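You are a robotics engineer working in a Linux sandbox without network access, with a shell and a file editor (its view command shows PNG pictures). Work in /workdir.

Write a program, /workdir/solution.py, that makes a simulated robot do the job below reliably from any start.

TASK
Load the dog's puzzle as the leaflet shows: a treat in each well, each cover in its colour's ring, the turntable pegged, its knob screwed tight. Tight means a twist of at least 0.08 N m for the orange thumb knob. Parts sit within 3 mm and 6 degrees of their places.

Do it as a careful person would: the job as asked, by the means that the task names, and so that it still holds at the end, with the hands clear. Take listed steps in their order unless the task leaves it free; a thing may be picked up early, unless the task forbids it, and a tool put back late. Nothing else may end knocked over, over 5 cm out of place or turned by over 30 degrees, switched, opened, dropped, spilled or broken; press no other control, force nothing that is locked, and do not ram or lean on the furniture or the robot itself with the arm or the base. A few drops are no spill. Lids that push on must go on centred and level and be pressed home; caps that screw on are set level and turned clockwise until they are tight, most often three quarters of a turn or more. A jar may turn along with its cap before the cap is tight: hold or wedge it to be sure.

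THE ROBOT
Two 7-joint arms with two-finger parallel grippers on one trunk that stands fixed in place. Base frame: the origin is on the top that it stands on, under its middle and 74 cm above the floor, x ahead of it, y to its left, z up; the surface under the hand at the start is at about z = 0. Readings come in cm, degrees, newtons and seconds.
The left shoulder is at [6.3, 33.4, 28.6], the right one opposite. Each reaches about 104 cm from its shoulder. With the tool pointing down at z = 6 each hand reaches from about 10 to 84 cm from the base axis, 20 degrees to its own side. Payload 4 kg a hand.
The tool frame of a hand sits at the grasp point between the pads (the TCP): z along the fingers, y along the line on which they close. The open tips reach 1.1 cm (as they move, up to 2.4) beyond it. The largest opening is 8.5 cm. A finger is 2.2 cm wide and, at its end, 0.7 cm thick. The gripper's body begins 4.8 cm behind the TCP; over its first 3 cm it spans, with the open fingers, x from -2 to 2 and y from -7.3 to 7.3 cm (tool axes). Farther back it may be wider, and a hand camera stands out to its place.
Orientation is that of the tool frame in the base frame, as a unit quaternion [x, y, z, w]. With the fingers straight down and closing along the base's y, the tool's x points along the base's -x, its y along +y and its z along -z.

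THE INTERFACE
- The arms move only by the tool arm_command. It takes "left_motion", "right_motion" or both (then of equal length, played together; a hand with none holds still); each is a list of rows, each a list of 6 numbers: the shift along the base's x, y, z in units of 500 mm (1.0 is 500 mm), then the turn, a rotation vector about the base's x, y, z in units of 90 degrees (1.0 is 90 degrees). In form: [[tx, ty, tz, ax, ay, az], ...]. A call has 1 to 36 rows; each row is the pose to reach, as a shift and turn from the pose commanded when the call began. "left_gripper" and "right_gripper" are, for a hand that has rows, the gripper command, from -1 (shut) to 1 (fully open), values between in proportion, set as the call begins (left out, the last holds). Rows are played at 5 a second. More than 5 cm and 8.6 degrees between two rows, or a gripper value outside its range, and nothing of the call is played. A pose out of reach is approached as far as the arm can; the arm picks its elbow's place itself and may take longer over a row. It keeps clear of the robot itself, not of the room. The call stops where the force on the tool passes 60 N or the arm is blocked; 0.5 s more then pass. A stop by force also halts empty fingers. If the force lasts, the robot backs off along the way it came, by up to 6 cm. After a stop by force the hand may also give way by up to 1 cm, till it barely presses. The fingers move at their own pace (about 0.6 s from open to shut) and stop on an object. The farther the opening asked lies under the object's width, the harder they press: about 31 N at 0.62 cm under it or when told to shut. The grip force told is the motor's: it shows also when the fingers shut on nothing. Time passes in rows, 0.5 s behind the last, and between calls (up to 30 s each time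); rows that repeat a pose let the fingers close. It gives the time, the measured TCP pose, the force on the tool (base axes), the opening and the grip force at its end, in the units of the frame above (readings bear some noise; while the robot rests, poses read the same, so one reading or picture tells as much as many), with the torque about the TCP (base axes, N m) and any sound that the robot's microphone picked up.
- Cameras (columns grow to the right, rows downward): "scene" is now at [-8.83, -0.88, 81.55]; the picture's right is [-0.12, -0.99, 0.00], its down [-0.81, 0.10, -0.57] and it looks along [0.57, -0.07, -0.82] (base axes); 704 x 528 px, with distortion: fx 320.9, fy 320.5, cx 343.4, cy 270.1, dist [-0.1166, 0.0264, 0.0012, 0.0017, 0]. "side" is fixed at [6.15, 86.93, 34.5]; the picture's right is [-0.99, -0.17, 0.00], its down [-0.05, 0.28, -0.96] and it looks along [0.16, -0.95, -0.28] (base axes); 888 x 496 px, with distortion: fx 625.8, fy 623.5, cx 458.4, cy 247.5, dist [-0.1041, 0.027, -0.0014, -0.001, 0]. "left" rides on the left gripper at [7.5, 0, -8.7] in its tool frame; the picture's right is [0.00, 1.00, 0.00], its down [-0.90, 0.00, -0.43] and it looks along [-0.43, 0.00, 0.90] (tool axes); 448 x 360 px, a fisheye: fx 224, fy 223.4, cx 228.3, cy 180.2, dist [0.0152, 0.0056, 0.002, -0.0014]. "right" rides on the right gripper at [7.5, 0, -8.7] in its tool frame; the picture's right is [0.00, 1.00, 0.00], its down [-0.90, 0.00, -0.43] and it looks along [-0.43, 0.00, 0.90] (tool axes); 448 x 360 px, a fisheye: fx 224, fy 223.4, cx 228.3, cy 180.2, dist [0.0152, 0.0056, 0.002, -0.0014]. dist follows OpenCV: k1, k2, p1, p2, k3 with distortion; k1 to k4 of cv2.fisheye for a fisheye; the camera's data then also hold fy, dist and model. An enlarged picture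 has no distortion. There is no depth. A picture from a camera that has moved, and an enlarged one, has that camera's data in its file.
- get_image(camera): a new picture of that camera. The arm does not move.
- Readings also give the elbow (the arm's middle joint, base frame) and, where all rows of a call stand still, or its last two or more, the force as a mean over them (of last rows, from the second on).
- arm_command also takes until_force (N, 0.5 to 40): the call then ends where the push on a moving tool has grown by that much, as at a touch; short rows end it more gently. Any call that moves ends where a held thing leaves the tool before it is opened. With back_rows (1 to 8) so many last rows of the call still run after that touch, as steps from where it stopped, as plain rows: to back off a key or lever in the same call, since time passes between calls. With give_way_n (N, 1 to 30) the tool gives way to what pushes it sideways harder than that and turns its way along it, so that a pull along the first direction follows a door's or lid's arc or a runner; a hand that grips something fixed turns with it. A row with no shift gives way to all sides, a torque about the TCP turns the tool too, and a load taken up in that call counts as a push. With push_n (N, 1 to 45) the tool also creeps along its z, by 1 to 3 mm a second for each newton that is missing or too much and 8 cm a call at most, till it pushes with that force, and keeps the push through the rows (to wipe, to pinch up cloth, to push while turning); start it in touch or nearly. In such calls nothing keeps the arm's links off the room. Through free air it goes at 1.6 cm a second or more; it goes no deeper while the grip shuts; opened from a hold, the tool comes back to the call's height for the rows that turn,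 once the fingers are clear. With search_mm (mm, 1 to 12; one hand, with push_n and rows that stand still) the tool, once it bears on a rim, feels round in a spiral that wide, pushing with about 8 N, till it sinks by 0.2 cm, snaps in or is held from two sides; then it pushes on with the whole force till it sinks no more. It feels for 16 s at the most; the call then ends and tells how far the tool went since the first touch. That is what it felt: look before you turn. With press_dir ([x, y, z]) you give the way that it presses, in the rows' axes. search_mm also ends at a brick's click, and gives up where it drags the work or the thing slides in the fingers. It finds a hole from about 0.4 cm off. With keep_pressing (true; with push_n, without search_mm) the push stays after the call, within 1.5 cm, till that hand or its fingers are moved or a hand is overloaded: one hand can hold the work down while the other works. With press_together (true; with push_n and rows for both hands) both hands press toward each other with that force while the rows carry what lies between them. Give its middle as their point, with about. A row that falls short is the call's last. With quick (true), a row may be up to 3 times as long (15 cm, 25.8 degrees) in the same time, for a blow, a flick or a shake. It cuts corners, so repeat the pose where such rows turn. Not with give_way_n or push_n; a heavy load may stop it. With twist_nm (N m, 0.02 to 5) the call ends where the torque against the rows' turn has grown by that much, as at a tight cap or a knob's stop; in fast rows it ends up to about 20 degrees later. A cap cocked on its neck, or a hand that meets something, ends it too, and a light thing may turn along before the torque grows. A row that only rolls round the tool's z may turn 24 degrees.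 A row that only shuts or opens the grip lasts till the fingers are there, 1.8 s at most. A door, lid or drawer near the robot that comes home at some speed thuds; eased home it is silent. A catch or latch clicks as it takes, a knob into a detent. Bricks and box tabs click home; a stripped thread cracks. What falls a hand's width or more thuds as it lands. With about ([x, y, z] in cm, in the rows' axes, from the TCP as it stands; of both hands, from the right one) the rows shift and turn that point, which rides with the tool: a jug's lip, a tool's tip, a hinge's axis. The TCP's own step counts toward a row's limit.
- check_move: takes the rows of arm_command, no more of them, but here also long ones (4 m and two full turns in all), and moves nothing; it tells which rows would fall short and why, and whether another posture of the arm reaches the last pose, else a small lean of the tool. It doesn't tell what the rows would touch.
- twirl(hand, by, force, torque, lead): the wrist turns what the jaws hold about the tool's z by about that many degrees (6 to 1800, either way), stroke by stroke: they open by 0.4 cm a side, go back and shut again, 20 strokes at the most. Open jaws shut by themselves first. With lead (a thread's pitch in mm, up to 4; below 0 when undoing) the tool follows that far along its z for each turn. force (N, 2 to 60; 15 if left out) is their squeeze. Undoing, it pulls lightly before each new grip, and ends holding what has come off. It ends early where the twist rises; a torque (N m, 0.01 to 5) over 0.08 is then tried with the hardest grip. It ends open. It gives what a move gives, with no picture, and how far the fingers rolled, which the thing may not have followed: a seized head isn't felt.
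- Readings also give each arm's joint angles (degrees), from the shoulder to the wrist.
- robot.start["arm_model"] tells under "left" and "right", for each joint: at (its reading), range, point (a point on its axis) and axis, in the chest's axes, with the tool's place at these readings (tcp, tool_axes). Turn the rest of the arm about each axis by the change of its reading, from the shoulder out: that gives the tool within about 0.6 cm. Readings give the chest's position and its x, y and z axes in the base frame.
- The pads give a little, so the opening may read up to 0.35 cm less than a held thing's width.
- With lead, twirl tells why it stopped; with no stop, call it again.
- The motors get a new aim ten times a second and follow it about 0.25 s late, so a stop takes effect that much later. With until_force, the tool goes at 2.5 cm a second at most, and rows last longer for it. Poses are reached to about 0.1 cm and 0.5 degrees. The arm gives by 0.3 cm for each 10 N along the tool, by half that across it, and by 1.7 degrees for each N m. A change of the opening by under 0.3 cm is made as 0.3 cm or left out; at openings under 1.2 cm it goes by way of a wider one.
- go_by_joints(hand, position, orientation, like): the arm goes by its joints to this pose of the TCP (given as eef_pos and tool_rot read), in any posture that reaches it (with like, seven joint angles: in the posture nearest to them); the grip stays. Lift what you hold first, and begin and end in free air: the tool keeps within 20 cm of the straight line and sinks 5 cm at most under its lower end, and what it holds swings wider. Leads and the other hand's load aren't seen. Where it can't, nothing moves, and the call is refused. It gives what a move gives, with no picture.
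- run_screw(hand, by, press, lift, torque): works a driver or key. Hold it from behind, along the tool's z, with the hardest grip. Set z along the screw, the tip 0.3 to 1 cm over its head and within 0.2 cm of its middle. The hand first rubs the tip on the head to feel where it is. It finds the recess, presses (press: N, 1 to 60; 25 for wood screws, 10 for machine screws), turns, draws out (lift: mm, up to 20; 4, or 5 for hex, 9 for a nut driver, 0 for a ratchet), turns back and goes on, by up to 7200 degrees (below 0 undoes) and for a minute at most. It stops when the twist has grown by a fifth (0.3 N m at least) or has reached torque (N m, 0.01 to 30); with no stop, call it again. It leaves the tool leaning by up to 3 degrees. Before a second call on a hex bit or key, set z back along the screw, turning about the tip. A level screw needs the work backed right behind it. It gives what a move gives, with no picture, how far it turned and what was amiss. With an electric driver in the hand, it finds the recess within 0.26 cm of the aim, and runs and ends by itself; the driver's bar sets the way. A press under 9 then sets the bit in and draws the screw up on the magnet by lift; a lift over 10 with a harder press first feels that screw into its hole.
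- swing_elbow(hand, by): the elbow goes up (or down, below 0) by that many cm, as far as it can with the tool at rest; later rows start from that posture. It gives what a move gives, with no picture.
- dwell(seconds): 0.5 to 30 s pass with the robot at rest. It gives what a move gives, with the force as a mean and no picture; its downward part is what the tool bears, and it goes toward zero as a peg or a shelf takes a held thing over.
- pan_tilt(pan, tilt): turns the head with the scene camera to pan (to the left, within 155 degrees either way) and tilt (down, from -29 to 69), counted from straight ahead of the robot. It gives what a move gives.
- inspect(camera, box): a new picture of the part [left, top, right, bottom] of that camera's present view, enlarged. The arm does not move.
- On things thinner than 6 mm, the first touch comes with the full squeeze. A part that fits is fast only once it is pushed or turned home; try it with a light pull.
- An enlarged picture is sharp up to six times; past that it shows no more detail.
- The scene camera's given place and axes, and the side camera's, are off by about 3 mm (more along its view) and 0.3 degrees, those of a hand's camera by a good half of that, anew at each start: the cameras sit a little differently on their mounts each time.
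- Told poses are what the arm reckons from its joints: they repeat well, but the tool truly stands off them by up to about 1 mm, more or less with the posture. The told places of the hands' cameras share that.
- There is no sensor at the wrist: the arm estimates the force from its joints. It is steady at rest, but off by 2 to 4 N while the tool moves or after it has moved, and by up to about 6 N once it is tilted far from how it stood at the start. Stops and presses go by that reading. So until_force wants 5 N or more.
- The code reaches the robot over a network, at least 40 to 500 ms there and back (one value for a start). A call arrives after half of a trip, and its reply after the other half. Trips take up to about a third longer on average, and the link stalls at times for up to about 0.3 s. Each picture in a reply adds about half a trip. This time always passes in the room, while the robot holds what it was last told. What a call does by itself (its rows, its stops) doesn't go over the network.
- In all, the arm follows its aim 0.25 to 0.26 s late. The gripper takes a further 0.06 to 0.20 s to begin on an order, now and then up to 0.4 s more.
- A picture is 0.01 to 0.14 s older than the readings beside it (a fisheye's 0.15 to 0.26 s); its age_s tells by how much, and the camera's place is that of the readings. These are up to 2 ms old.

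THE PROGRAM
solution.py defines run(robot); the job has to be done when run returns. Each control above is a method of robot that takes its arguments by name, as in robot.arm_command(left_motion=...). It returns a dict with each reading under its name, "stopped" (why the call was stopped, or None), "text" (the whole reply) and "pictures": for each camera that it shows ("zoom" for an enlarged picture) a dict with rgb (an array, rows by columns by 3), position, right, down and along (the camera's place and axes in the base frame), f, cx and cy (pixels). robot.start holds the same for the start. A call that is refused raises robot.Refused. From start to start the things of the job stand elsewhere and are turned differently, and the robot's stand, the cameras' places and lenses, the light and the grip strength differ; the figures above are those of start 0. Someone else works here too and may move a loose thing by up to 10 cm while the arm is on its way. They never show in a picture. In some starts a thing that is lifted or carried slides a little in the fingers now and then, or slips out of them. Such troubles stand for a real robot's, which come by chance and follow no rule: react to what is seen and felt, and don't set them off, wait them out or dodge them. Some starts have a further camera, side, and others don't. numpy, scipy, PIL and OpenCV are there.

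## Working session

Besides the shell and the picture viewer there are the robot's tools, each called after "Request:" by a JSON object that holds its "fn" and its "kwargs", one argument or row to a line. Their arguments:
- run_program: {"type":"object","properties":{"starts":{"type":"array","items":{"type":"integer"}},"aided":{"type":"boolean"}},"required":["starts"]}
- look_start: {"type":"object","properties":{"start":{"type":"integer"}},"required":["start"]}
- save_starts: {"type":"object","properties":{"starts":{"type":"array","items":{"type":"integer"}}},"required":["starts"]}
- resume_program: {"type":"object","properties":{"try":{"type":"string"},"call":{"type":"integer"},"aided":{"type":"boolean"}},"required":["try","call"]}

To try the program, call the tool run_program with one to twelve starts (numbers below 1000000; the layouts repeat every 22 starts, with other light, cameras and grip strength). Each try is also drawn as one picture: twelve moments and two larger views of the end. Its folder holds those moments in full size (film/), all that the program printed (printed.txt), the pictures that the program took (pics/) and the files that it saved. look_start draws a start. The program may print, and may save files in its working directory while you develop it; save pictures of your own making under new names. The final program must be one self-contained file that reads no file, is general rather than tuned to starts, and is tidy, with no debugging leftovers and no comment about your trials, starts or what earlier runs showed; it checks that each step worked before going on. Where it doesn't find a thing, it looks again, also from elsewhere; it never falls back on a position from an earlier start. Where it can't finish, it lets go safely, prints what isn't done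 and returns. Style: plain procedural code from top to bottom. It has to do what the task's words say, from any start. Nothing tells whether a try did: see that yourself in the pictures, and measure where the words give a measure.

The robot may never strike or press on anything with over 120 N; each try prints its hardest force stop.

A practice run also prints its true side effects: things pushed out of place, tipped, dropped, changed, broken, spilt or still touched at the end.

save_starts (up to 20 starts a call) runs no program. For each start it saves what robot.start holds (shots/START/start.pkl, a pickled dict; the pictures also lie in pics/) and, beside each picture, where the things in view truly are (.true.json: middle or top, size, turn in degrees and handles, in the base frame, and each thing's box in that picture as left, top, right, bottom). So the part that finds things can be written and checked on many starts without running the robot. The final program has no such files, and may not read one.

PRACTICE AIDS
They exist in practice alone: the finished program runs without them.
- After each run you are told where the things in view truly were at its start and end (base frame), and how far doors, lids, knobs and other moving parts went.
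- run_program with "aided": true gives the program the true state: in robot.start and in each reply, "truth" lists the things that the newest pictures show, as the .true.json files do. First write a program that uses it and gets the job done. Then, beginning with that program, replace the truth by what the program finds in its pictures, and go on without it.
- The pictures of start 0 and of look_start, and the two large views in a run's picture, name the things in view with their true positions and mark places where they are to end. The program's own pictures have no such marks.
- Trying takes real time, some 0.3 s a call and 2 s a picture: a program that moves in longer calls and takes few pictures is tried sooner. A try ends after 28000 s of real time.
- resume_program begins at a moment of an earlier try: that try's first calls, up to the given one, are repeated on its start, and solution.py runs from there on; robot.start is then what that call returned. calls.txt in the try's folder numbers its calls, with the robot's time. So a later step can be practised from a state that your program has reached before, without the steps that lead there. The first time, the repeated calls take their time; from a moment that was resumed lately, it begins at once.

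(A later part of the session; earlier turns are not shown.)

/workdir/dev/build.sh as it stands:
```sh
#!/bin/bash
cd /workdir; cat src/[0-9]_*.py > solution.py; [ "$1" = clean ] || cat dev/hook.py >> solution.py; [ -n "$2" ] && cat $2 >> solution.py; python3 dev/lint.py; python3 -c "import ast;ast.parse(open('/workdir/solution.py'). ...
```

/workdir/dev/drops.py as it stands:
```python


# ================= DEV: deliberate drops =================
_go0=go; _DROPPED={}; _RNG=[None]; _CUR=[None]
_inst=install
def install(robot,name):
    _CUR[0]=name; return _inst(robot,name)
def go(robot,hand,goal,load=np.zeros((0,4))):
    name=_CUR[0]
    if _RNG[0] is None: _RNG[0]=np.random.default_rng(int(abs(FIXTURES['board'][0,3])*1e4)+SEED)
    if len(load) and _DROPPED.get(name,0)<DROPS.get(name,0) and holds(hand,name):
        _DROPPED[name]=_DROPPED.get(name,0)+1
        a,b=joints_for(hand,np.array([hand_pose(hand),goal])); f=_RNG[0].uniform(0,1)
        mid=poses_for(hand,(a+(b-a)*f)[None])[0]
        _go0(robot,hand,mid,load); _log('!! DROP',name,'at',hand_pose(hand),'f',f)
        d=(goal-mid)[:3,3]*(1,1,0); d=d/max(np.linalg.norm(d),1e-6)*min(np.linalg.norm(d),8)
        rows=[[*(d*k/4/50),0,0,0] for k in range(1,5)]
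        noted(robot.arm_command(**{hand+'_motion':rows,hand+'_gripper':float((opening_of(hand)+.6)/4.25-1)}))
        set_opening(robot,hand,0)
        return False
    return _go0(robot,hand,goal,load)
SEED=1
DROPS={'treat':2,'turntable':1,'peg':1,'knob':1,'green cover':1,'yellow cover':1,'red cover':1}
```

```bash
cd /workdir && cat src/5_find.py src/6_job.py
```

```text
# ---------------------------------------------------------------- finding things

PATTERNS = {
    "board": [(["teal"], [(oblong(-10.9, 24.7, -10.8, 10.8), -1), (oblong(*BOARD_OUTLINE), 1)]),
              (["red", "yellow", "green"], [(circle(3.1, 0, ring), 0.6) for ring in RINGS])],
    "turntable": [(["pale"], [(circle(9.5), -1), (circle(7.5), 1), (circle(1.65, 0, (4.5, 0)), -3),
                              (circle(0.75, 0, PEG_HOLE), -3)]),
                  (["teal"], [(circle(1.2, 0, paw), 2) for paw in ((-4.5, 0), (2.25, 3.9))])],
    "leaflet": [(["pale"], [(oblong(-4, 6, -26, 26), -1), (oblong(0, 6, -21, 21), 1)])],
}
LEVEL_SPREAD = np.array([1.0, 1.0, 0, 0, 0, 5.0])
WHOLE_TABLE = ((32, 0), 80)
LOOKOUTS = [(38, 8, 100, 0), (40, 38, 0, -10), (22, 5, 170, 15), (20, 42, 100, 35)]     # x, y, yaw, tilt: left hand
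SURE, LIKELY = 0.7, 0.45    # shares of a part's outline that lie on a picture's edges
TRAY_TOP = 0.4


def look(robot, camera):
    """A picture taken at rest."""
    noted(robot.dwell(seconds=0.5))
    raw = robot.get_image(camera=camera)["pictures"][camera]
    if camera not in GAINS:
        GAINS[camera] = colour_gain(raw)
    fix = np.eye(4)
    if camera in SIDES:
        MOUNTS.setdefault(camera, np.linalg.inv(hand_pose(camera)) @ told_pose(raw))
        fix = hand_pose(camera) @ MOUNTS[camera] @ np.linalg.inv(told_pose(raw))
    return {**prepared(raw, GAINS[camera], fix), "camera": camera}


def enlarged(robot, picture, point, radius):
    """The part of a picture's view round a point, enlarged; the picture itself if the point is out of view."""
    camera, size = picture["camera"], np.array(picture["rgb"].shape[1::-1])
    half = np.clip(radius * picture["f"] / np.linalg.norm(point - picture["pose"][:3, 3]), 36, size[1] / 2 - 1)
    centre = project(picture, point)
    if (centre < 0).any() or (centre > size).any():
        return picture
    centre = np.clip(centre, half, size - 1 - half)
    raw = robot.inspect(camera=camera, box=[int(edge) for edge in (*(centre - half), *(centre + half))])
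    return prepared(raw["pictures"]["zoom"], picture["gain"], picture["fix"])


def close_up(robot, picture, name, pose):
    return enlarged(robot, picture, middle(name, pose), 0.6 * max(THINGS[name][1:]) + 1.5)


def on_table(point):
    x, y, _ = carried(np.linalg.inv(FIXTURES["corner"]), point)
    return 4.5 < -x < FIXTURES["table"][0] - 3 and 4.5 < y < FIXTURES["table"][1]


def placed_pose(name):
    """The pose of a part that is in place, or None."""
    return next((FIXTURES["board"] @ pose for placed, pose in PLACED if placed == name), None)


def support(view, name, point):
    """The height of what a part rests on at a point: the table, the tray, the board or the turntable."""
    turntable = placed_pose("turntable")
    if turntable is not None and np.hypot(*(point - turntable[:3, 3])[:2]) < 7.5:
        return BOARD_TOP + DISC_TOP
    if on_board(point):
        return BOARD_TOP
    if name == "treat" and np.nanmean(colour_map(view, "pale", circle(2.2, TRAY_TOP, point)[None])) > 0.4:
        return TRAY_TOP
    return 0.0


def sized_patches(view, name, points):
    """The grid points of the patches that have a thing's colour and about its size, the best sized first."""
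    colour, width, height = THINGS[name]
    usual = 0.8 * width ** 2 + 0.5 * width * height
    found = []
    for centre, area, group in patches(view, colour, points, 0.42 * width):
        found.append((area / usual, group))
        if name == "treat" and area > 1.3 * usual:      # it may be two that touch
            side = (group - centre) @ np.linalg.svd(group - centre, full_matrices=False)[2][0] > 0
            found += [(area / usual / 2, group[side]), (area / usual / 2, group[~side])]
    return [group for size, group in sorted(found, key=lambda entry: abs(np.log(entry[0]))) if 0.3 < size < 2.6]


def along_sight(eye, points, z):
    """Where the lines of sight to points pass a height."""
    return eye + (points - eye) * (z - eye[2]) / (points[..., 2:] - eye[2])


def well_round(eye, points):
    """The well through whose mouth all of the points are seen, or None."""
    mouth = carried(np.linalg.inv(FIXTURES["board"]), along_sight(eye, points, BOARD_TOP))[:, :2]
    return next((well for well in PLAIN_WELLS + RINGS if np.linalg.norm(mouth - well, axis=1).max() < 2.05), None)


def is_sunk(name, pose):
    return name == "treat" and on_board(pose[:3, 3]) and pose[2, 3] < BOARD_TOP - 2


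def candidates(view, name, centre, half, step):
    """Rough upright poses at which a view may show a thing within half (cm) of a centre, the likeliest first."""
    eye, height = view[0]["pose"][:3, 3], THINGS[name][2]
    if name == "turntable":
        score, pose = match(view, PATTERNS[name], grid(centre, half, 2 * step, DISC_TOP), range(0, 360, 10))
        found = [(pose[None, :3, 3], heading(pose))] if score > 0.35 else []
    else:
        found = [(group, 0.0) for group in sized_patches(view, name, grid(centre, half, step, height / 2))]
    poses = []
    for group, yaw in found:
        point = group.mean(0)
        well = well_round(eye, group) if name == "treat" else None
        if well in SEATS["treat"]:
            poses.append(seat_pose(name, well))
        elif well is None and on_table(point) and leaflet_gap(np.linspace(eye, point, 100)).min() > 0.5:
            upper = along_sight(eye, point, point[2] + BOARD_TOP)
            floor = support(view, name, upper if on_board(upper) else point)
            poses.append(pose_at((*along_sight(eye, point, point[2] + floor)[:2], floor), yaw))
    poses.sort(key=lambda pose: name == "treat" and pose[2, 3] == 0)
    return [pose for pose in poses if is_free(name, pose)]


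def is_free(name, pose):
    """Whether what shows at a pose can be a thing of its own, not a piece or the shadow of something else."""
    if name == "stand":
        return pose[2, 3] == 0 and room_at(middle(name, pose)) > -0.5
    return name != "treat" or all(np.hypot(*(middle(other, seen) - pose[:3, 3])[:2]) > THINGS[other][1] / 2 + 0.7
                                  for other in ("peg", "knob", *COVERS) for seen in LOOSE.get(other, []))


def is_new(name, pose):
    gaps = [np.hypot(*(middle(name, pose) - middle(name, known))[:2]) for known in LOOSE[name]]
    return min(gaps, default=np.inf) > 0.85 * THINGS[name][1]


def shows_hole(picture, pose):
    """Whether a knob's upper face is dark in the middle, as its underside is."""
    centre, around = (sampled(picture["hsv"], project(picture, carried(pose, circle(radius, 1.8))[None]))[..., 2]
                      for radius in (0.15, 1.0))
    return np.median(centre) < 0.6 * np.median(around)


def refitted(picture, name, pose, reach):
    """A part's pose measured near a known one, resting in the same way, and the share that bears it out."""
    askew = abs(wrapped(lean(pose), 90)) > 0.1
    turns = name in ("treat", "turntable") or 45 < lean(pose) < 135
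    pose, share, _ = fit([picture], name, pose, [1, 1, askew, 8 * askew, 8 * askew, 20 * turns], reach)
    if name == "knob" and not turns and share > LIKELY:
        upright = pose if lean(pose) < 90 else upturned(name, pose)
        pose = upturned(name, upright) if shows_hole(picture, upright) else upright
    return pose, share


def resting_pose(picture, name, guess):
    """How a part rests near a rough upright pose, and the share of its outline that bears this out."""
    fits = [refitted(picture, name, guess @ pose_at((0, 0, 0), yaw), 1.0)
            for yaw in ((0, 30, -30) if name == "treat" else (0,))]
    if fits[0][1] < SURE and name not in ("treat", "turntable"):
        others = [lying_pose(name, guess[:3, 3], yaw) for yaw in range(0, 360, 30)] + [upturned(name, guess)]
        fits += [refitted(picture, name, other, 1.0) for other in others]
    pose, share = max(fits, key=lambda result: result[1])
    if share < SURE:
        askew, better = refitted(picture, name, pose @ pose_at((0, 0, 0), 0, 1), 1.0)
        askew, better = refitted(picture, name, askew, 1.0)
        if better > share + 0.15:
            return askew, better - 0.15
    return pose, share


def find_table(views):
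    """Find the wooden table, which has walls behind it and to its right, and how much room each bare spot has."""
    points = grid((32, 0), 95, 0.5, 0)
    wood = np.max([np.nan_to_num(colour_map(view, "wood", points)) for view in views], axis=0) > 0.5
    _, labels, stats, _ = cv2.connectedComponentsWithStats(
        cv2.morphologyEx(wood.astype(np.uint8), cv2.MORPH_OPEN, disc(3, 0.5)))
    top = labels == 1 + stats[1:, cv2.CC_STAT_AREA].argmax()
    turned = pose_at((0, 0, 0), wrapped(cv2.minAreaRect(points[top][:, :2].astype(np.float32))[2], 90))
    low, high = np.percentile(carried(np.linalg.inv(turned), points[top]), (0.2, 99.8), axis=0)
    FIXTURES["corner"] = turned @ pose_at((high[0], low[1], 0))
    FIXTURES["table"] = (high - low)[:2]
    bare = cv2.morphologyEx(top.astype(np.uint8), cv2.MORPH_CLOSE, disc(3, 0.5))
    FIXTURES["bare"] = points[top], 0.5 * cv2.distanceTransform(bare, cv2.DIST_L2, 5)[top]


def find_leaflet(view):
    score, pose = match(view, PATTERNS["leaflet"], grid((50, 0), 45, 0.5, 0), range(-40, 41, 2))
    if score > 0.4:
        FIXTURES["leaflet"] = fit(view[:1], "leaflet", pose, LEVEL_SPREAD, 2.0)[0]


def find_board(view, centre, half):
    """The board's likeliest pose within half (cm) of a centre, and the share of its outline that bears this out."""
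    _, pose = match(view, PATTERNS["board"], grid(centre, half, 0.4, BOARD_TOP), range(0, 360, 5))
    return fit(view, "board", pose, LEVEL_SPREAD, 2.0)[:2]


def measure_board(view):
    """Measure the board's pose anew, since it may have been moved. Tells whether that worked."""
    fits = [fit(view, "board", FIXTURES["board"], LEVEL_SPREAD, reach)[:2] for reach in (0.2, 0.5, 1.0)]
    if max(share for _, share in fits) < 0.4:
        fits.append(find_board(view, FIXTURES["board"][:3, 3], 25))
    pose, share = max(fits, key=lambda result: result[1])
    if share > 0.25:
        FIXTURES["board"] = pose
    return share > 0.25


def note_loose(robot, views, name):
    """Add the parts of a name that the cameras' present views show to those known, after a close look at each.

    Places where grips have come to nothing count for less. Parts that lie on the board come first.
    """
    doubtful = []
    for view in views:
        for guess in candidates(view, name, *WHOLE_TABLE, 0.2)[:12] if is_missing(name) else []:
            if is_missing(name) and is_new(name, guess):
                pose, share = guess, 1.0
                if not is_sunk(name, guess):
                    pose, share = resting_pose(close_up(robot, view[0], name, guess), name, guess)
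                share -= 0.1 * sum(np.hypot(*(grip[:3, 3] - middle(name, pose))[:2]) < 2.5 for _, grip in TRIED)
                if share > SURE and is_new(name, pose):
                    LOOSE[name].append(pose)
                elif share > LIKELY:
                    doubtful.append((share, pose))
    for _, pose in sorted(doubtful, key=lambda entry: -entry[0]):
        if is_missing(name) and is_new(name, pose):
            LOOSE[name].append(pose)
    LOOSE[name].sort(key=lambda pose: not on_board(pose[:3, 3]))


def is_missing(name):
    return len(LOOSE[name]) < len(SEATS[name])


def ring_places(view):
    """Which ring has which cover's colour."""
    rings = np.array([carried(FIXTURES["board"], circle(2.8, 0, ring)) for ring in RINGS])
    shares = [np.nansum(colour_map(view, THINGS[cover][0], rings), axis=1) for cover in COVERS]
    return {cover: [RINGS[index]] for cover, index in zip(COVERS, linear_sum_assignment(shares, maximize=True)[1])}


def survey(robot):
    """Look over the table with the head's camera and those of the parked hands, and note where everything is."""
    for hand in SIDES:
        set_opening(robot, hand, 8.5)
    noted(robot.pan_tilt(pan=0, tilt=64))
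    scene = look(robot, "scene")
    views = [[scene] + [enlarged(robot, scene, np.array([32.0, y, 0]), 30) for y in (27, -27)]]
    views += [[look(robot, hand)] for hand in SIDES]
    if "corner" not in FIXTURES:
        find_table(views)
    find_leaflet(views[0])
    for view in views:
        pose, share = find_board(view, (30, 0), 55)
        if share > 0.25:
            FIXTURES["board"] = pose
            break
    if "board" not in FIXTURES:
        raise RuntimeError("the board was not found")
    if not SEATS:
        SEATS.update(turntable=[(0, 0)], peg=[PEG_HOLE], knob=[(0, 0)], **ring_places(view), treat=PLAIN_WELLS + RINGS)
    LOOSE.clear()
    for name in SEATS:
        LOOSE[name] = []
        note_loose(robot, views, name)
    LOOSE["stand"] = candidates(views[0], "stand", *WHOLE_TABLE, 0.2)[:2]


def search(robot, name):
    """Look for a part all over the table: with the arms parked, then with the hands' cameras from nearer by."""
    for hand in SIDES:
        park(robot, hand)
    survey(robot)
    for hand, side in SIDES.items():
        for x, y, yaw, tilt in LOOKOUTS:
            lookout = pose_at((x, side * y, 34), side * yaw, tilt)
            if not LOOSE[name] and np.isfinite(effort(hand, lookout[None], 8.5, 0)[0]) and travel(robot, hand, lookout):
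                note_loose(robot, [[look(robot, hand)]], name)
    if not LOOSE[name]:
        raise RuntimeError(f"the {name} was not found")


def sight(robot, hand, name):
    """Measure the first known part of a name anew with a hand's camera, or else the nearest one that shows.

    Gives its pose, or None if no such part shows.
    """
    wide, known = look(robot, hand), LOOSE[name].pop(0)
    seen, share = refitted(close_up(robot, wide, name, known), name, known, 0.6)
    found = candidates([wide], name, middle(name, known), 18, 0.15) if share < SURE else []
    for guess in sorted(found, key=lambda pose: np.linalg.norm(middle(name, pose) - middle(name, known)))[:3]:
        if not is_sunk(name, guess) and share < SURE:
            other = resting_pose(close_up(robot, wide, name, guess), name, guess)
            seen, share = max((seen, share), other, key=lambda result: result[1])
    if share < LIKELY:
        return None
    others, LOOSE[name] = LOOSE[name] + [pose for pose in found if pose[2, 3] == TRAY_TOP], [seen]
    for pose in others:
        if is_new(name, pose):
            LOOSE[name].append(pose)
    return seen


def calibrate(robot, hand):
    """Find how a hand's camera sits on its mount, from three sides of one place over the board."""
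    for _ in range(3):
        centre = carried(FIXTURES["board"], (6.9, 0, 12))
        spots = grid(centre, 15, 1.5, centre[2]).reshape(-1, 3)
        away = np.degrees(np.arctan2(spots[:, 1] - SIDES[hand] * SHOULDER[1], spots[:, 0] - SHOULDER[0]))
        poses = np.array([[pose_at(spot, yaw + turn * SIDES[hand]) for spot, yaw in zip(spots, away)]
                          for turn in (-100, 0, 100)])
        cost = sum(effort(hand, row, 8.5, 0) for row in poses) + np.linalg.norm(spots - centre, axis=1)
< truncated lines 311-342 >
... None if the part is not as it was thought to be.
    """
    set_opening(robot, hand, opening)
    if not travel(robot, hand, raised(grip, CARRY_HEIGHT - pose[2, 3])):
        LOOSE[name] = []
        return None
    for _ in range(2):
        seen = sight(robot, hand, name)
        if seen is None:
            LOOSE[name] = []
            return None
        spin = heading(np.linalg.inv(pose) @ seen)
        if name != "turntable":
            seen = seen @ pose_at((0, 0, 0), (wrapped(spin, 90) if name == "treat" else 0) - spin)
        if np.linalg.norm((seen - pose)[:3, 3]) > 1.5 or np.abs(seen - pose)[:3, :3].max() > 0.2:
            return None
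        pose, grip = seen, seen @ np.linalg.inv(pose) @ grip
        clear = surface(name, pose)[:, 2].max() + 1.2 + finger_drop(grip)
        settle(robot, hand, raised(grip, clear - grip[2, 3]), (0, 0, -1.6))
    return pose, grip


def pick(robot, hand, name, pose, grip):
    """Grip a part that the hand is close over, and lift it. Gives its pose in the hand, or None."""
    if not glide(robot, hand, grip, 0.5, until_force=8):
        settle(robot, hand, grip, (0, 0, -1.6))
    if np.linalg.norm((hand_pose(hand) - grip)[:3, 3]) > 0.4:
        return None
    set_opening(robot, hand, 0)
    if not holds(hand, name):
        set_opening(robot, hand, max(opening_of(hand), BITES[name][1]) + 1.6)
        return None
    held = np.linalg.inv(hand_pose(hand)) @ pose
    held[1, 3] -= middle(name, held)[1]
    del LOOSE[name][0]
    rise(robot, hand, grip[2, 3] + CARRY_HEIGHT - pose[2, 3])
    return held


def measure_held(robot, hand, wide, name, held):
    """A held part's pose in the hand, measured anew, since it may have slid or turned between the pads."""
    frame = hand_pose(hand)
    picture = wide if name == "turntable" else enlarged(robot, wide, middle(name, frame @ held),
                                                        0.55 * max(THINGS[name][1:]) + 1)
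    pictures = [{**picture, "pose": np.linalg.inv(frame) @ picture["pose"]}]
    depth, spin = float(name != "treat"), 2.0 * (name == "turntable")
    pose, share, _ = fit(pictures, name, held, [0.3, 0.3, depth, 0, 0, spin], 0.8)
    if share < 0.6:
        turned, better, _ = fit(pictures, name, held, [0.5, 0.3, depth, 0, 10, spin], 1.5)
        if better > share + 0.15:
            return turned
    return pose if share > 0.3 else held


def aim(view, name, where):
    """Where a part is to go. The peg goes between the turntable's hole and the board's, if these differ."""
    goal = seat_pose(name, where)
    if name == "peg":
        turntable, share, _ = fit(view, "turntable", placed_pose("turntable"), LEVEL_SPREAD, 0.8)
        if share > 0.3:
            goal[:2, 3] += 0.65 * (carried(turntable, (*PEG_HOLE, 0)) - goal[:3, 3])[:2]
    return goal


def lower(robot, hand, name, held, place):
    """Lower a held part into its place till it bears, feeling for the way in if need be. Tells whether it is in."""
    above = raised(place, HEIGHTS[name][0] - HEIGHTS[name][1] + 0.8)
    if glide(robot, hand, raised(place, hand_pose(hand)[2, 3] - place[2, 3])) or glide(robot, hand, above, 1.5):
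        return False
    settle(robot, hand, above, held[:3, 3])
    if not holds(hand, name):
        return False
    glide(robot, hand, raised(place, 0 if name == "treat" else -0.4), 0.15, until_force=6)
    if hand_pose(hand)[2, 3] > place[2, 3] + 0.35 and holds(hand, name) and name != "treat":
        noted(robot.arm_command(**{hand + "_motion": [[0.0] * 6] * 3}, push_n=8, search_mm=4, press_dir=[0, 0, -1]))
    return hand_pose(hand)[2, 3] < place[2, 3] + 0.35 and holds(hand, name)


def put(robot, hand, name, held, where):
    """Carry a held part to its place on the board. Gives whether it got there, and its pose in the hand."""
    tried = []
    for _ in range(4):
        goal = seat_pose(name, where)
        places, cost = (array[0] for array in placings(hand, name, held[None], goal))
        cost += detour(hand, places) + 3 * sum(places[:, :3, 0] @ place[:3, 0] > 0.7 for place in tried)
        if not holds(hand, name) or not np.isfinite(cost.min()):
            break
        place = places[cost.argmin()]
        tried.append(place)
        lookout = raised(viewing_poses(name, place[None])[0], CARRY_HEIGHT - (place @ held)[2, 3])
        if not travel(robot, hand, lookout, load_balls(name, held)):
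            continue
        wide = look(robot, hand)
        if not holds(hand, name):
            break
        expected, held = held, measure_held(robot, hand, wide, name, held)
        view = [wide, enlarged(robot, wide, carried(FIXTURES["board"], (*where, 0)), 7)]
        if (not measure_board(view) or np.linalg.norm((seat_pose(name, where) - goal)[:3, 3]) > 1.5
                or lean(np.linalg.inv(expected) @ held) > 3):
            continue
        place = aim(view, name, where) @ np.linalg.inv(goal) @ place @ expected @ np.linalg.inv(held)
        if lower(robot, hand, name, held, place):
            return True, held
        if holds(hand, name):
            rise(robot, hand, lookout[2, 3])
    return False, held


def set_down(robot, hand, name, held, spots):
    """Lower a held part till it bears: at the spot that is easiest to reach, or where it is if none is in reach."""
    plans = [placings(hand, name, held[None], spot) for spot in spots]
    options = [option for places, costs in plans for option in zip(places[0], costs[0])]
    place, cost = min(options, key=lambda option: option[1], default=(None, np.inf))
    if np.isfinite(cost):
        travel(robot, hand, raised(place, CARRY_HEIGHT), load_balls(name, held))
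    for _ in range(2):
        foot = surface(name, hand_pose(hand) @ held)[:, 2].min()
        if holds(hand, name) and foot > 0.2:
            glide(robot, hand, raised(hand_pose(hand), -foot - 0.3), 0.3, until_force=7)


def let_go(robot, hand, width):
    """Open the fingers to a width at least, and draw the hand straight up."""
    if opening_of(hand) < width - 0.3:
        set_opening(robot, hand, width)
    rise(robot, hand, CARRY_HEIGHT + 4)


def slide(robot, hand, touch, goal):
    """Press the shut fingertips on a part at one pose of the hand, and draw it along to another."""
    set_opening(robot, hand, 0)
    if not glide(robot, hand, raised(touch, 1.0), 1.5):
        settle(robot, hand, raised(touch, 1.0), (0, 0, -finger_length(0)))
        if glide(robot, hand, raised(touch, -0.5), 0.15, until_force=6):
            goal = raised(goal, hand_pose(hand)[2, 3] - goal[2, 3])
            glide(robot, hand, goal, 0.1, push_n=6, press_dir=[0, 0, -1])
    let_go(robot, hand, 0)


def drag_out(robot, name, pose):
    """Draw a part out of a tight corner, so that it can be gripped."""
    hand, touch, shift = plan_drag(name, pose)
    TRIED.append((hand, pose if hand is None else touch))
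    seen = None if hand is None else approach(robot, hand, name, pose, touch, 0)
    if seen is not None:
        slide(robot, hand, seen[1], nudged(seen[1], np.r_[shift, 0, 0, 0]))
    if seen is not None or hand is None:
        LOOSE[name] = []


def sunk_treat(robot, where):
    """The pose of the treat in a well, as a hand's camera shows it from straight above, or None."""
    eye = carried(FIXTURES["board"], (*where, 19))
    hand, lookout = easiest(np.array([pose_at(eye, yaw, tilt) @ pose_at(-CAMERA)
                                      for yaw in range(0, 360, 15) for tilt in (0, 15, -15, 30)]), 3.3, 0)
    if hand is None or not travel(robot, hand, lookout):
        return None
    wide = look(robot, hand)
    view = [wide, enlarged(robot, wide, carried(FIXTURES["board"], (*where, 0)), 5)]
    measure_board(view)
    goal = seat_pose("treat", where)
    found = patches(view, "brown", grid(goal[:2, 3], 2.6, 0.04, goal[2, 3] + 1.45), 0.7)
    _, area, group = max(found, key=lambda patch: patch[1], default=(None, 0, None))
    if area < 1.2 or well_round(wide["pose"][:3, 3], group) != where:
        return None
    centre, _, yaw = cv2.minAreaRect(group[:, :2].astype(np.float32))
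    return pose_at((*centre, goal[2, 3]), heading(goal) + wrapped(yaw - heading(goal), 90))


def bed_treat(robot, where):
    """Check that a well holds a treat, and slide that to the middle if it lies off. Gives its pose on the board."""
    for tries_left in (2, 1, 0):
        pose = sunk_treat(robot, where)
        if pose is None:
            return None
        goal = seat_pose("treat", where)
        off = np.linalg.inv(goal) @ pose
        if not tries_left or (np.hypot(*off[:2, 3]) < 0.22 and abs(heading(off)) < 5):
            break
        tip = (pose[:3, 3] + goal[:3, 3]) / 2 + (0, 0, THINGS["treat"][2] + finger_length(0))
        hand, over = easiest(np.array([pose_at(tip + (0, 0, 1), yaw) for yaw in range(0, 360, 15)]), 0, 7)
        if hand is None or not travel(robot, hand, raised(over, 7)):
            break
        slide(robot, hand, raised(over, -1), goal @ np.linalg.inv(pose) @ over)
    return np.linalg.inv(FIXTURES["board"]) @ pose


def seated_pose(robot, hand, name, where):
    """A part's pose on the board if a hand's camera shows it in its place, else None; the knob at any height."""
    wide = look(robot, hand)
    measure_board([wide])
    goal = raised(seat_pose(name, where), -0.4 * (name == "knob"))
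    spread = [0.3, 0.3, name == "knob", 0, 0, 5 * (name == "turntable")]
    pose, share, _ = fit([close_up(robot, wide, name, goal)], name, goal, spread, 0.2 if name in COVERS else 0.8)
    off = np.linalg.inv(goal) @ pose
    good = share > 0.5 and np.hypot(*off[:2, 3]) < 0.3 and abs(heading(off)) < 1.8
    return np.linalg.inv(FIXTURES["board"]) @ pose if good else None


def start_thread(robot, hand, axis):
    """Press the held knob onto its stud and turn it clockwise about a point on its axis, so that its thread takes."""
    rows = [[0.0] * 6] * 3 + [[0, 0, 0, 0, 0, -turn / 90] for turn in range(8, 241, 8)]
    about = (axis - hand_pose(hand)[:3, 3]) * (1, 1, 0)
    noted(robot.arm_command(**{hand + "_motion": rows}, about=about.tolist(), push_n=6, press_dir=[0, 0, -1]))


def twirl_tight(robot, hand):
    """Turn the knob till it meets the twist wanted and then turns no farther. Tells whether it did."""
    for _ in range(10):
        set_opening(robot, hand, BITES["knob"][1] + 0.8)
        glide(robot, hand, raised(hand_pose(hand), BOARD_TOP + KNOB_TIGHT + 3.35 - hand_pose(hand)[2, 3]), 0.5)
        stopped = noted(robot.twirl(hand=hand, by=1800, force=15, torque=KNOB_TWIST, lead=THREAD_PITCH))
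        if stopped and ("twist" not in stopped or READINGS["fingers rolled"] < 20):
            return "twist" in stopped
    return False


def screw(robot, hand, held):
    """Screw the knob that the hand holds on its stud tight. Gives its pose on the board, or None if it came off."""
    knob = hand_pose(hand) @ held
    for _ in range(3):
        start_thread(robot, hand, knob[:3, 3])
        tight = twirl_tight(robot, hand)
        let_go(robot, hand, BITES["knob"][1] + 0.8)
        found = seated_pose(robot, hand, "knob", (0, 0))
        if found is None and not tight:
            return None
        if found is not None and tight and found[2, 3] < KNOB_TIGHT + 0.4:
            return found
        knob = FIXTURES["board"] @ (pose_at((0, 0, KNOB_TIGHT)) if found is None else found)
        grips = np.array([knob @ pose_at((0, 0, BITES["knob"][0] + 1.6), yaw) for yaw in range(0, 360, 10)])
        grip = grips[np.abs(joints_for(hand, grips)[:, 6] * SIDES[hand] + 100).argmin()]
        if not travel(robot, hand, raised(grip, 5)) or glide(robot, hand, grip, 0.5, until_force=8):
            break
        set_opening(robot, hand, 0)
        if not holds(hand, "knob"):
            return None
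    raise RuntimeError("the knob could not be screwed tight")


def deliver(robot, hand, name, held, spot):
    """Take a held part to its place, or else to the table, and let go. Gives its pose on the board if it sits there."""
    where = SEATS[name][0]
    arrived, held = put(robot, hand, name, held, where) if spot is None else (False, held)
    if not arrived and holds(hand, name):
        set_down(robot, hand, name, held, free_spots(name, np.eye(4)) if spot is None else [spot])
    if arrived and name == "knob":
        return screw(robot, hand, held)
    let_go(robot, hand, max(opening_of(hand), BITES[name][1]) + 0.8)
    if not arrived:
        return None
    return bed_treat(robot, where) if name == "treat" else seated_pose(robot, hand, name, where)


def note_placed(name, pose):
    """Note a part's pose on the board. With None it went astray, and all of its name have to be looked for again."""
    if pose is None:
        LOOSE[name] = []
    else:
        SEATS[name].remove(nearest_seat(name, FIXTURES["board"] @ pose))
        PLACED.append((name, pose))


def nearest_seat(name, pose):
    return min(SEATS[name], key=lambda where: np.linalg.norm((seat_pose(name, where) - pose)[:2, 3]))


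def move_part(robot, name, pose):
    """Take a part to its place, or a step toward it: to a spot from where it can get there, or out of a corner."""
    hand, grip, spot = plan_step(name, pose, seat_pose(name, SEATS[name][0]))
    if hand is None:
        drag_out(robot, name, pose)
        return
    TRIED.append((hand, grip))
    seen = approach(robot, hand, name, pose, grip, BITES[name][1] + 1.6)
    held = None if seen is None else pick(robot, hand, name, *seen)
    if held is None:
        let_go(robot, hand, 0)
    else:
        note_placed(name, deliver(robot, hand, name, held, spot))


def install(robot, name):
    """Bring a part to its place on the board and check that it sits there, trying again as needed."""
    wanted = len(SEATS[name])
    TRIED.clear()
    for _ in range(20):
        if not LOOSE[name]:
            search(robot, name)
        pose = LOOSE[name][0]
        if is_sunk(name, pose):
            TRIED.append((None, LOOSE[name].pop(0)))
            note_placed(name, bed_treat(robot, nearest_seat(name, pose)))
        else:
            move_part(robot, name, pose)
        if len(SEATS[name]) < wanted:
            return
    raise RuntimeError(f"the {name} could not be brought to its place")


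def run(robot):
    for store in (READINGS, GAINS, MOUNTS, FIXTURES, LOOSE, SEATS, PLACED, TRIED):
        store.clear()
    READINGS.update(robot.start)
    try:
        park_at_first(robot)
        survey(robot)
        for hand in ("left", "right"):
            calibrate(robot, hand)
        for name in ORDER:
            while SEATS[name]:
                install(robot, name)
        print("Done: the puzzle is loaded.")
    except (RuntimeError, robot.Refused) as trouble:
        print(f"Stopped: {trouble}. Not done: {', '.join(name for name in ORDER if SEATS.get(name, True))}.")
    for hand in SIDES:
        let_go(robot, hand, min(opening_of(hand) + 0.8, 8.5))
        if "board" in FIXTURES:
            park(robot, hand)
```

```bash
cd /workdir && tail -n 18 src/5_find.py && head -n 30 src/6_job.py && cat dev/hook.py && dev/build.sh x dev/drops.py
```

```text
def calibrate(robot, hand):
    """Find how a hand's camera sits on its mount, from three sides of one place over the board."""
    for _ in range(3):
        centre = carried(FIXTURES["board"], (6.9, 0, 12))
        spots = grid(centre, 15, 1.5, centre[2]).reshape(-1, 3)
        away = np.degrees(np.arctan2(spots[:, 1] - SIDES[hand] * SHOULDER[1], spots[:, 0] - SHOULDER[0]))
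        poses = np.array([[pose_at(spot, yaw + turn * SIDES[hand]) for spot, yaw in zip(spots, away)]
                          for turn in (-100, 0, 100)])
        cost = sum(effort(hand, row, 8.5, 0) for row in poses) + np.linalg.norm(spots - centre, axis=1)
        pictures = [look(robot, hand) for pose in poses[:, cost.argmin()] if travel(robot, hand, pose)]
        if len(pictures) == 3:
            board, share, move = fit(pictures, "board", FIXTURES["board"], LEVEL_SPREAD, 1.6, np.full(6, 0.2))
            if share > 0.4:
                FIXTURES["board"], MOUNTS[hand] = board, MOUNTS[hand] @ move
                return
        park(robot, hand)
        survey(robot)
    raise RuntimeError(f"the {hand} hand's camera could not be set against the board")


# ---------------------------------------------------------------- the job

ORDER = ["treat", "turntable", "peg", "knob", *COVERS]     # as on the leaflet
KNOB_TIGHT = 2.2    # the height of the knob's foot over the board when it is screwed down
KNOB_TWIST = 0.15   # N m: well over the 0.08 that counts as tight
THREAD_PITCH = 1.25     # mm


def holds(hand, name):
    return abs(opening_of(hand) - BITES[name][1]) < 0.45


def load_balls(name, held):
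    """Balls that fill a held part, in the hand's axes."""
    return np.c_[carried(held, circle(max(THINGS[name][1] / 2 - 1, 0.1), 1, count=12)), np.ones(12)]


def approach(robot, hand, name, pose, grip, opening):
    """Bring a hand close over a part, looking at it from above and from close by.

    Gives the part's pose and the grip as they were seen, or None if the part is not as it was thought to be.
    """
    set_opening(robot, hand, opening)
    if not travel(robot, hand, raised(grip, CARRY_HEIGHT - pose[2, 3])):
        LOOSE[name] = []
        return None
    for _ in range(2):
        seen = sight(robot, hand, name)


# ================= DEV HOOK =================
import pickle as _pk, time as _tm, traceback as _tb
_LOG=[None]; _REC=[]; _N=[0]; _TRUTH=[None]
def _fmt(v):
    if isinstance(v,np.ndarray) and v.shape==(4,4): return '<%.2f %.2f %.2f y%.1f l%.1f>'%(*v[:3,3],heading(v),lean(v))
    if isinstance(v,np.ndarray): return str(np.round(v,2).tolist()) if v.size<9 else 'arr'
    if isinstance(v,(float,np.floating)): return '%.2f'%v
    if isinstance(v,(list,tuple)): return '['+' '.join(_fmt(x) for x in v[:8])+']'
    if isinstance(v,dict): return 'pic'
    if isinstance(v,_Proxy): return ''
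    return str(v)
def _log(*a):
    _LOG[0].write('%3d %6.1f '%(_N[0],READINGS.get('time',0))+' '.join(_fmt(x) for x in a)+'\n'); _LOG[0].flush()
class _Proxy:
    def __init__(s,r): s._r=r; s.start=r.start; s.Refused=r.Refused
    def __getattr__(s,n):
        def f(**k):
            try: r=getattr(s._r,n)(**k)
            except s.Refused as e:
                _REC.append((n,k,str(e))); _log('!! REFUSED',n,str(e)[:300]); raise
            _N[0]+=1
            q=dict(r); q['pictures']={c:{a:b for a,b in p.items() if a!='rgb'} for c,p in r.get('pictures',{}).items()}; _REC.append((n,k,q))
            if r.get('truth'): _TRUTH[0]=r['truth']
            h=k.get('hand') or ('left' if 'left_motion' in k else 'right')
            if n in('arm_command','go_by_joints','twirl'):
                odd=[x for x in r if 'reach' in x]
                extra={a:b for a,b in k.items() if a in('until_force','search_mm','push_n',h+'_gripper')}
                _log('      .',n[:3],h[0],str(extra) if extra else '',r[h+'_eef_pos'],'w',r[h+'_gripper_width'],'F',r[h+'_wrist_force'],str([round(a) for a in r[h+'_joint angles']]),('STOP '+r['stopped'][:110]) if r['stopped'] else '',str(odd) if odd else '',
                     str([l for l in r['text'].split('\n') if not l.startswith(('left_','right_','time','chest','head','left joints','right joints'))]) if n=='twirl' or 'search_mm' in k or 'sound' in r['text'] else '')
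            return r
        return f
_TN={'red cover':'red puzzle cover','yellow cover':'yellow puzzle cover','green cover':'green puzzle cover','turntable':'puzzle turntable','peg':'locking peg','knob':'orange thumb knob','treat':'dog treat','board':'puzzle board'}
def _true(name,pose):
    T=[t for t in _TRUTH[0] or [] if t['name']==_TN.get(name)]
    if not T or pose is None: return ''
    m=carried(pose,(6.9,0,0)) if name=='board' else middle(name,pose); t=min(T,key=lambda t:np.linalg.norm(m-t['centre']))
    return 'ERR %s yaw %.1f tilt %s'%(_fmt(m-t['centre']),wrapped(heading(pose)-t['yaw'],90 if name=='treat' else 360),t['tilt'])
def _wrap(n,pre=False,post=None):
    f=globals()[n]
    def g(*a,**k):
        if pre: _log('>>',n,*a)
        r=f(*a,**k)
        if post: post(a,r)
        return r
    globals()[n]=g
_wrap('install',True); _wrap('search',True); _wrap('plan_step',False,lambda a,r:_log('plan',a[0],a[1],'->',r))
_wrap('survey',False,lambda a,r:[_log('survey',n,v,*([_true(n,p) for p in v] if n in LOOSE else [])) for n,v in list(FIXTURES.items())+list(LOOSE.items()) if n!='bare'])
_wrap('calibrate',False,lambda a,r:_log('mount',a[1],MOUNTS[a[1]][:3,3]))
_wrap('approach',False,lambda a,r:_log('approached',r)); _wrap('set_down',True)
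_wrap('go',False,lambda a,r:r or _log('!! GO FAILED',a[1],a[2]))
_wrap('pick',True,lambda a,r:_log('picked',r)); _wrap('put',False,lambda a,r:_log('put',r)); _wrap('lower',True,lambda a,r:_log('lowered',r,'dz',hand_pose(a[1])[2,3]-a[4][2,3],'dxy',(hand_pose(a[1])@a[3]-a[4]@a[3])[:2,3]))
_wrap('sight',False,lambda a,r:_log('sight',a[2],r,_true(a[2],r)))
_wrap('fit',False,lambda a,r:_log('   fit',a[1],len(a[0]),r[0],'share',r[1]))
_wrap('measure_held',False,lambda a,r:_log('held',a[3],a[4],'->',r,_true(a[3],hand_pose(a[1])@r)))
_wrap('measure_board',False,lambda a,r:_log('board',r,FIXTURES['board'],_true('board',FIXTURES['board'])))
_wrap('drag_out',True); _wrap('slide',True)
_wrap('sunk_treat',False,lambda a,r:_log('sunk',a[1],None if r is None else np.linalg.inv(seat_pose('treat',a[1]))@r,_true('treat',r)))
_wrap('note_placed',False,lambda a,r:_log('PLACED' if a[1] is not None else '!! ASTRAY',a[0],a[1]))
_wrap('twirl_tight',False,lambda a,r:_log('tight',r))
_wrap('seated_pose',False,lambda a,r:_log('SEATED' if r is not None else '!! NOT SEATED',a[2],r,_true(a[2],seat_pose(a[2],a[3]))))
_run=run
def run(robot,log=None):
    _LOG[0]=log or open('log.txt','w'); t=_tm.time()
    try: _run(_Proxy(robot))
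    except Exception:
        _log(_tb.format_exc()); print(_tb.format_exc()[-600:])
    finally:
        if not log:
            s=dict(robot.start); s['pictures']={}; _pk.dump((s,_REC),open('rec.pkl','wb'))
        print('sim',READINGS.get('time'),'real',round(_tm.time()-t),'calls',_N[0])
1463 solution.py
```

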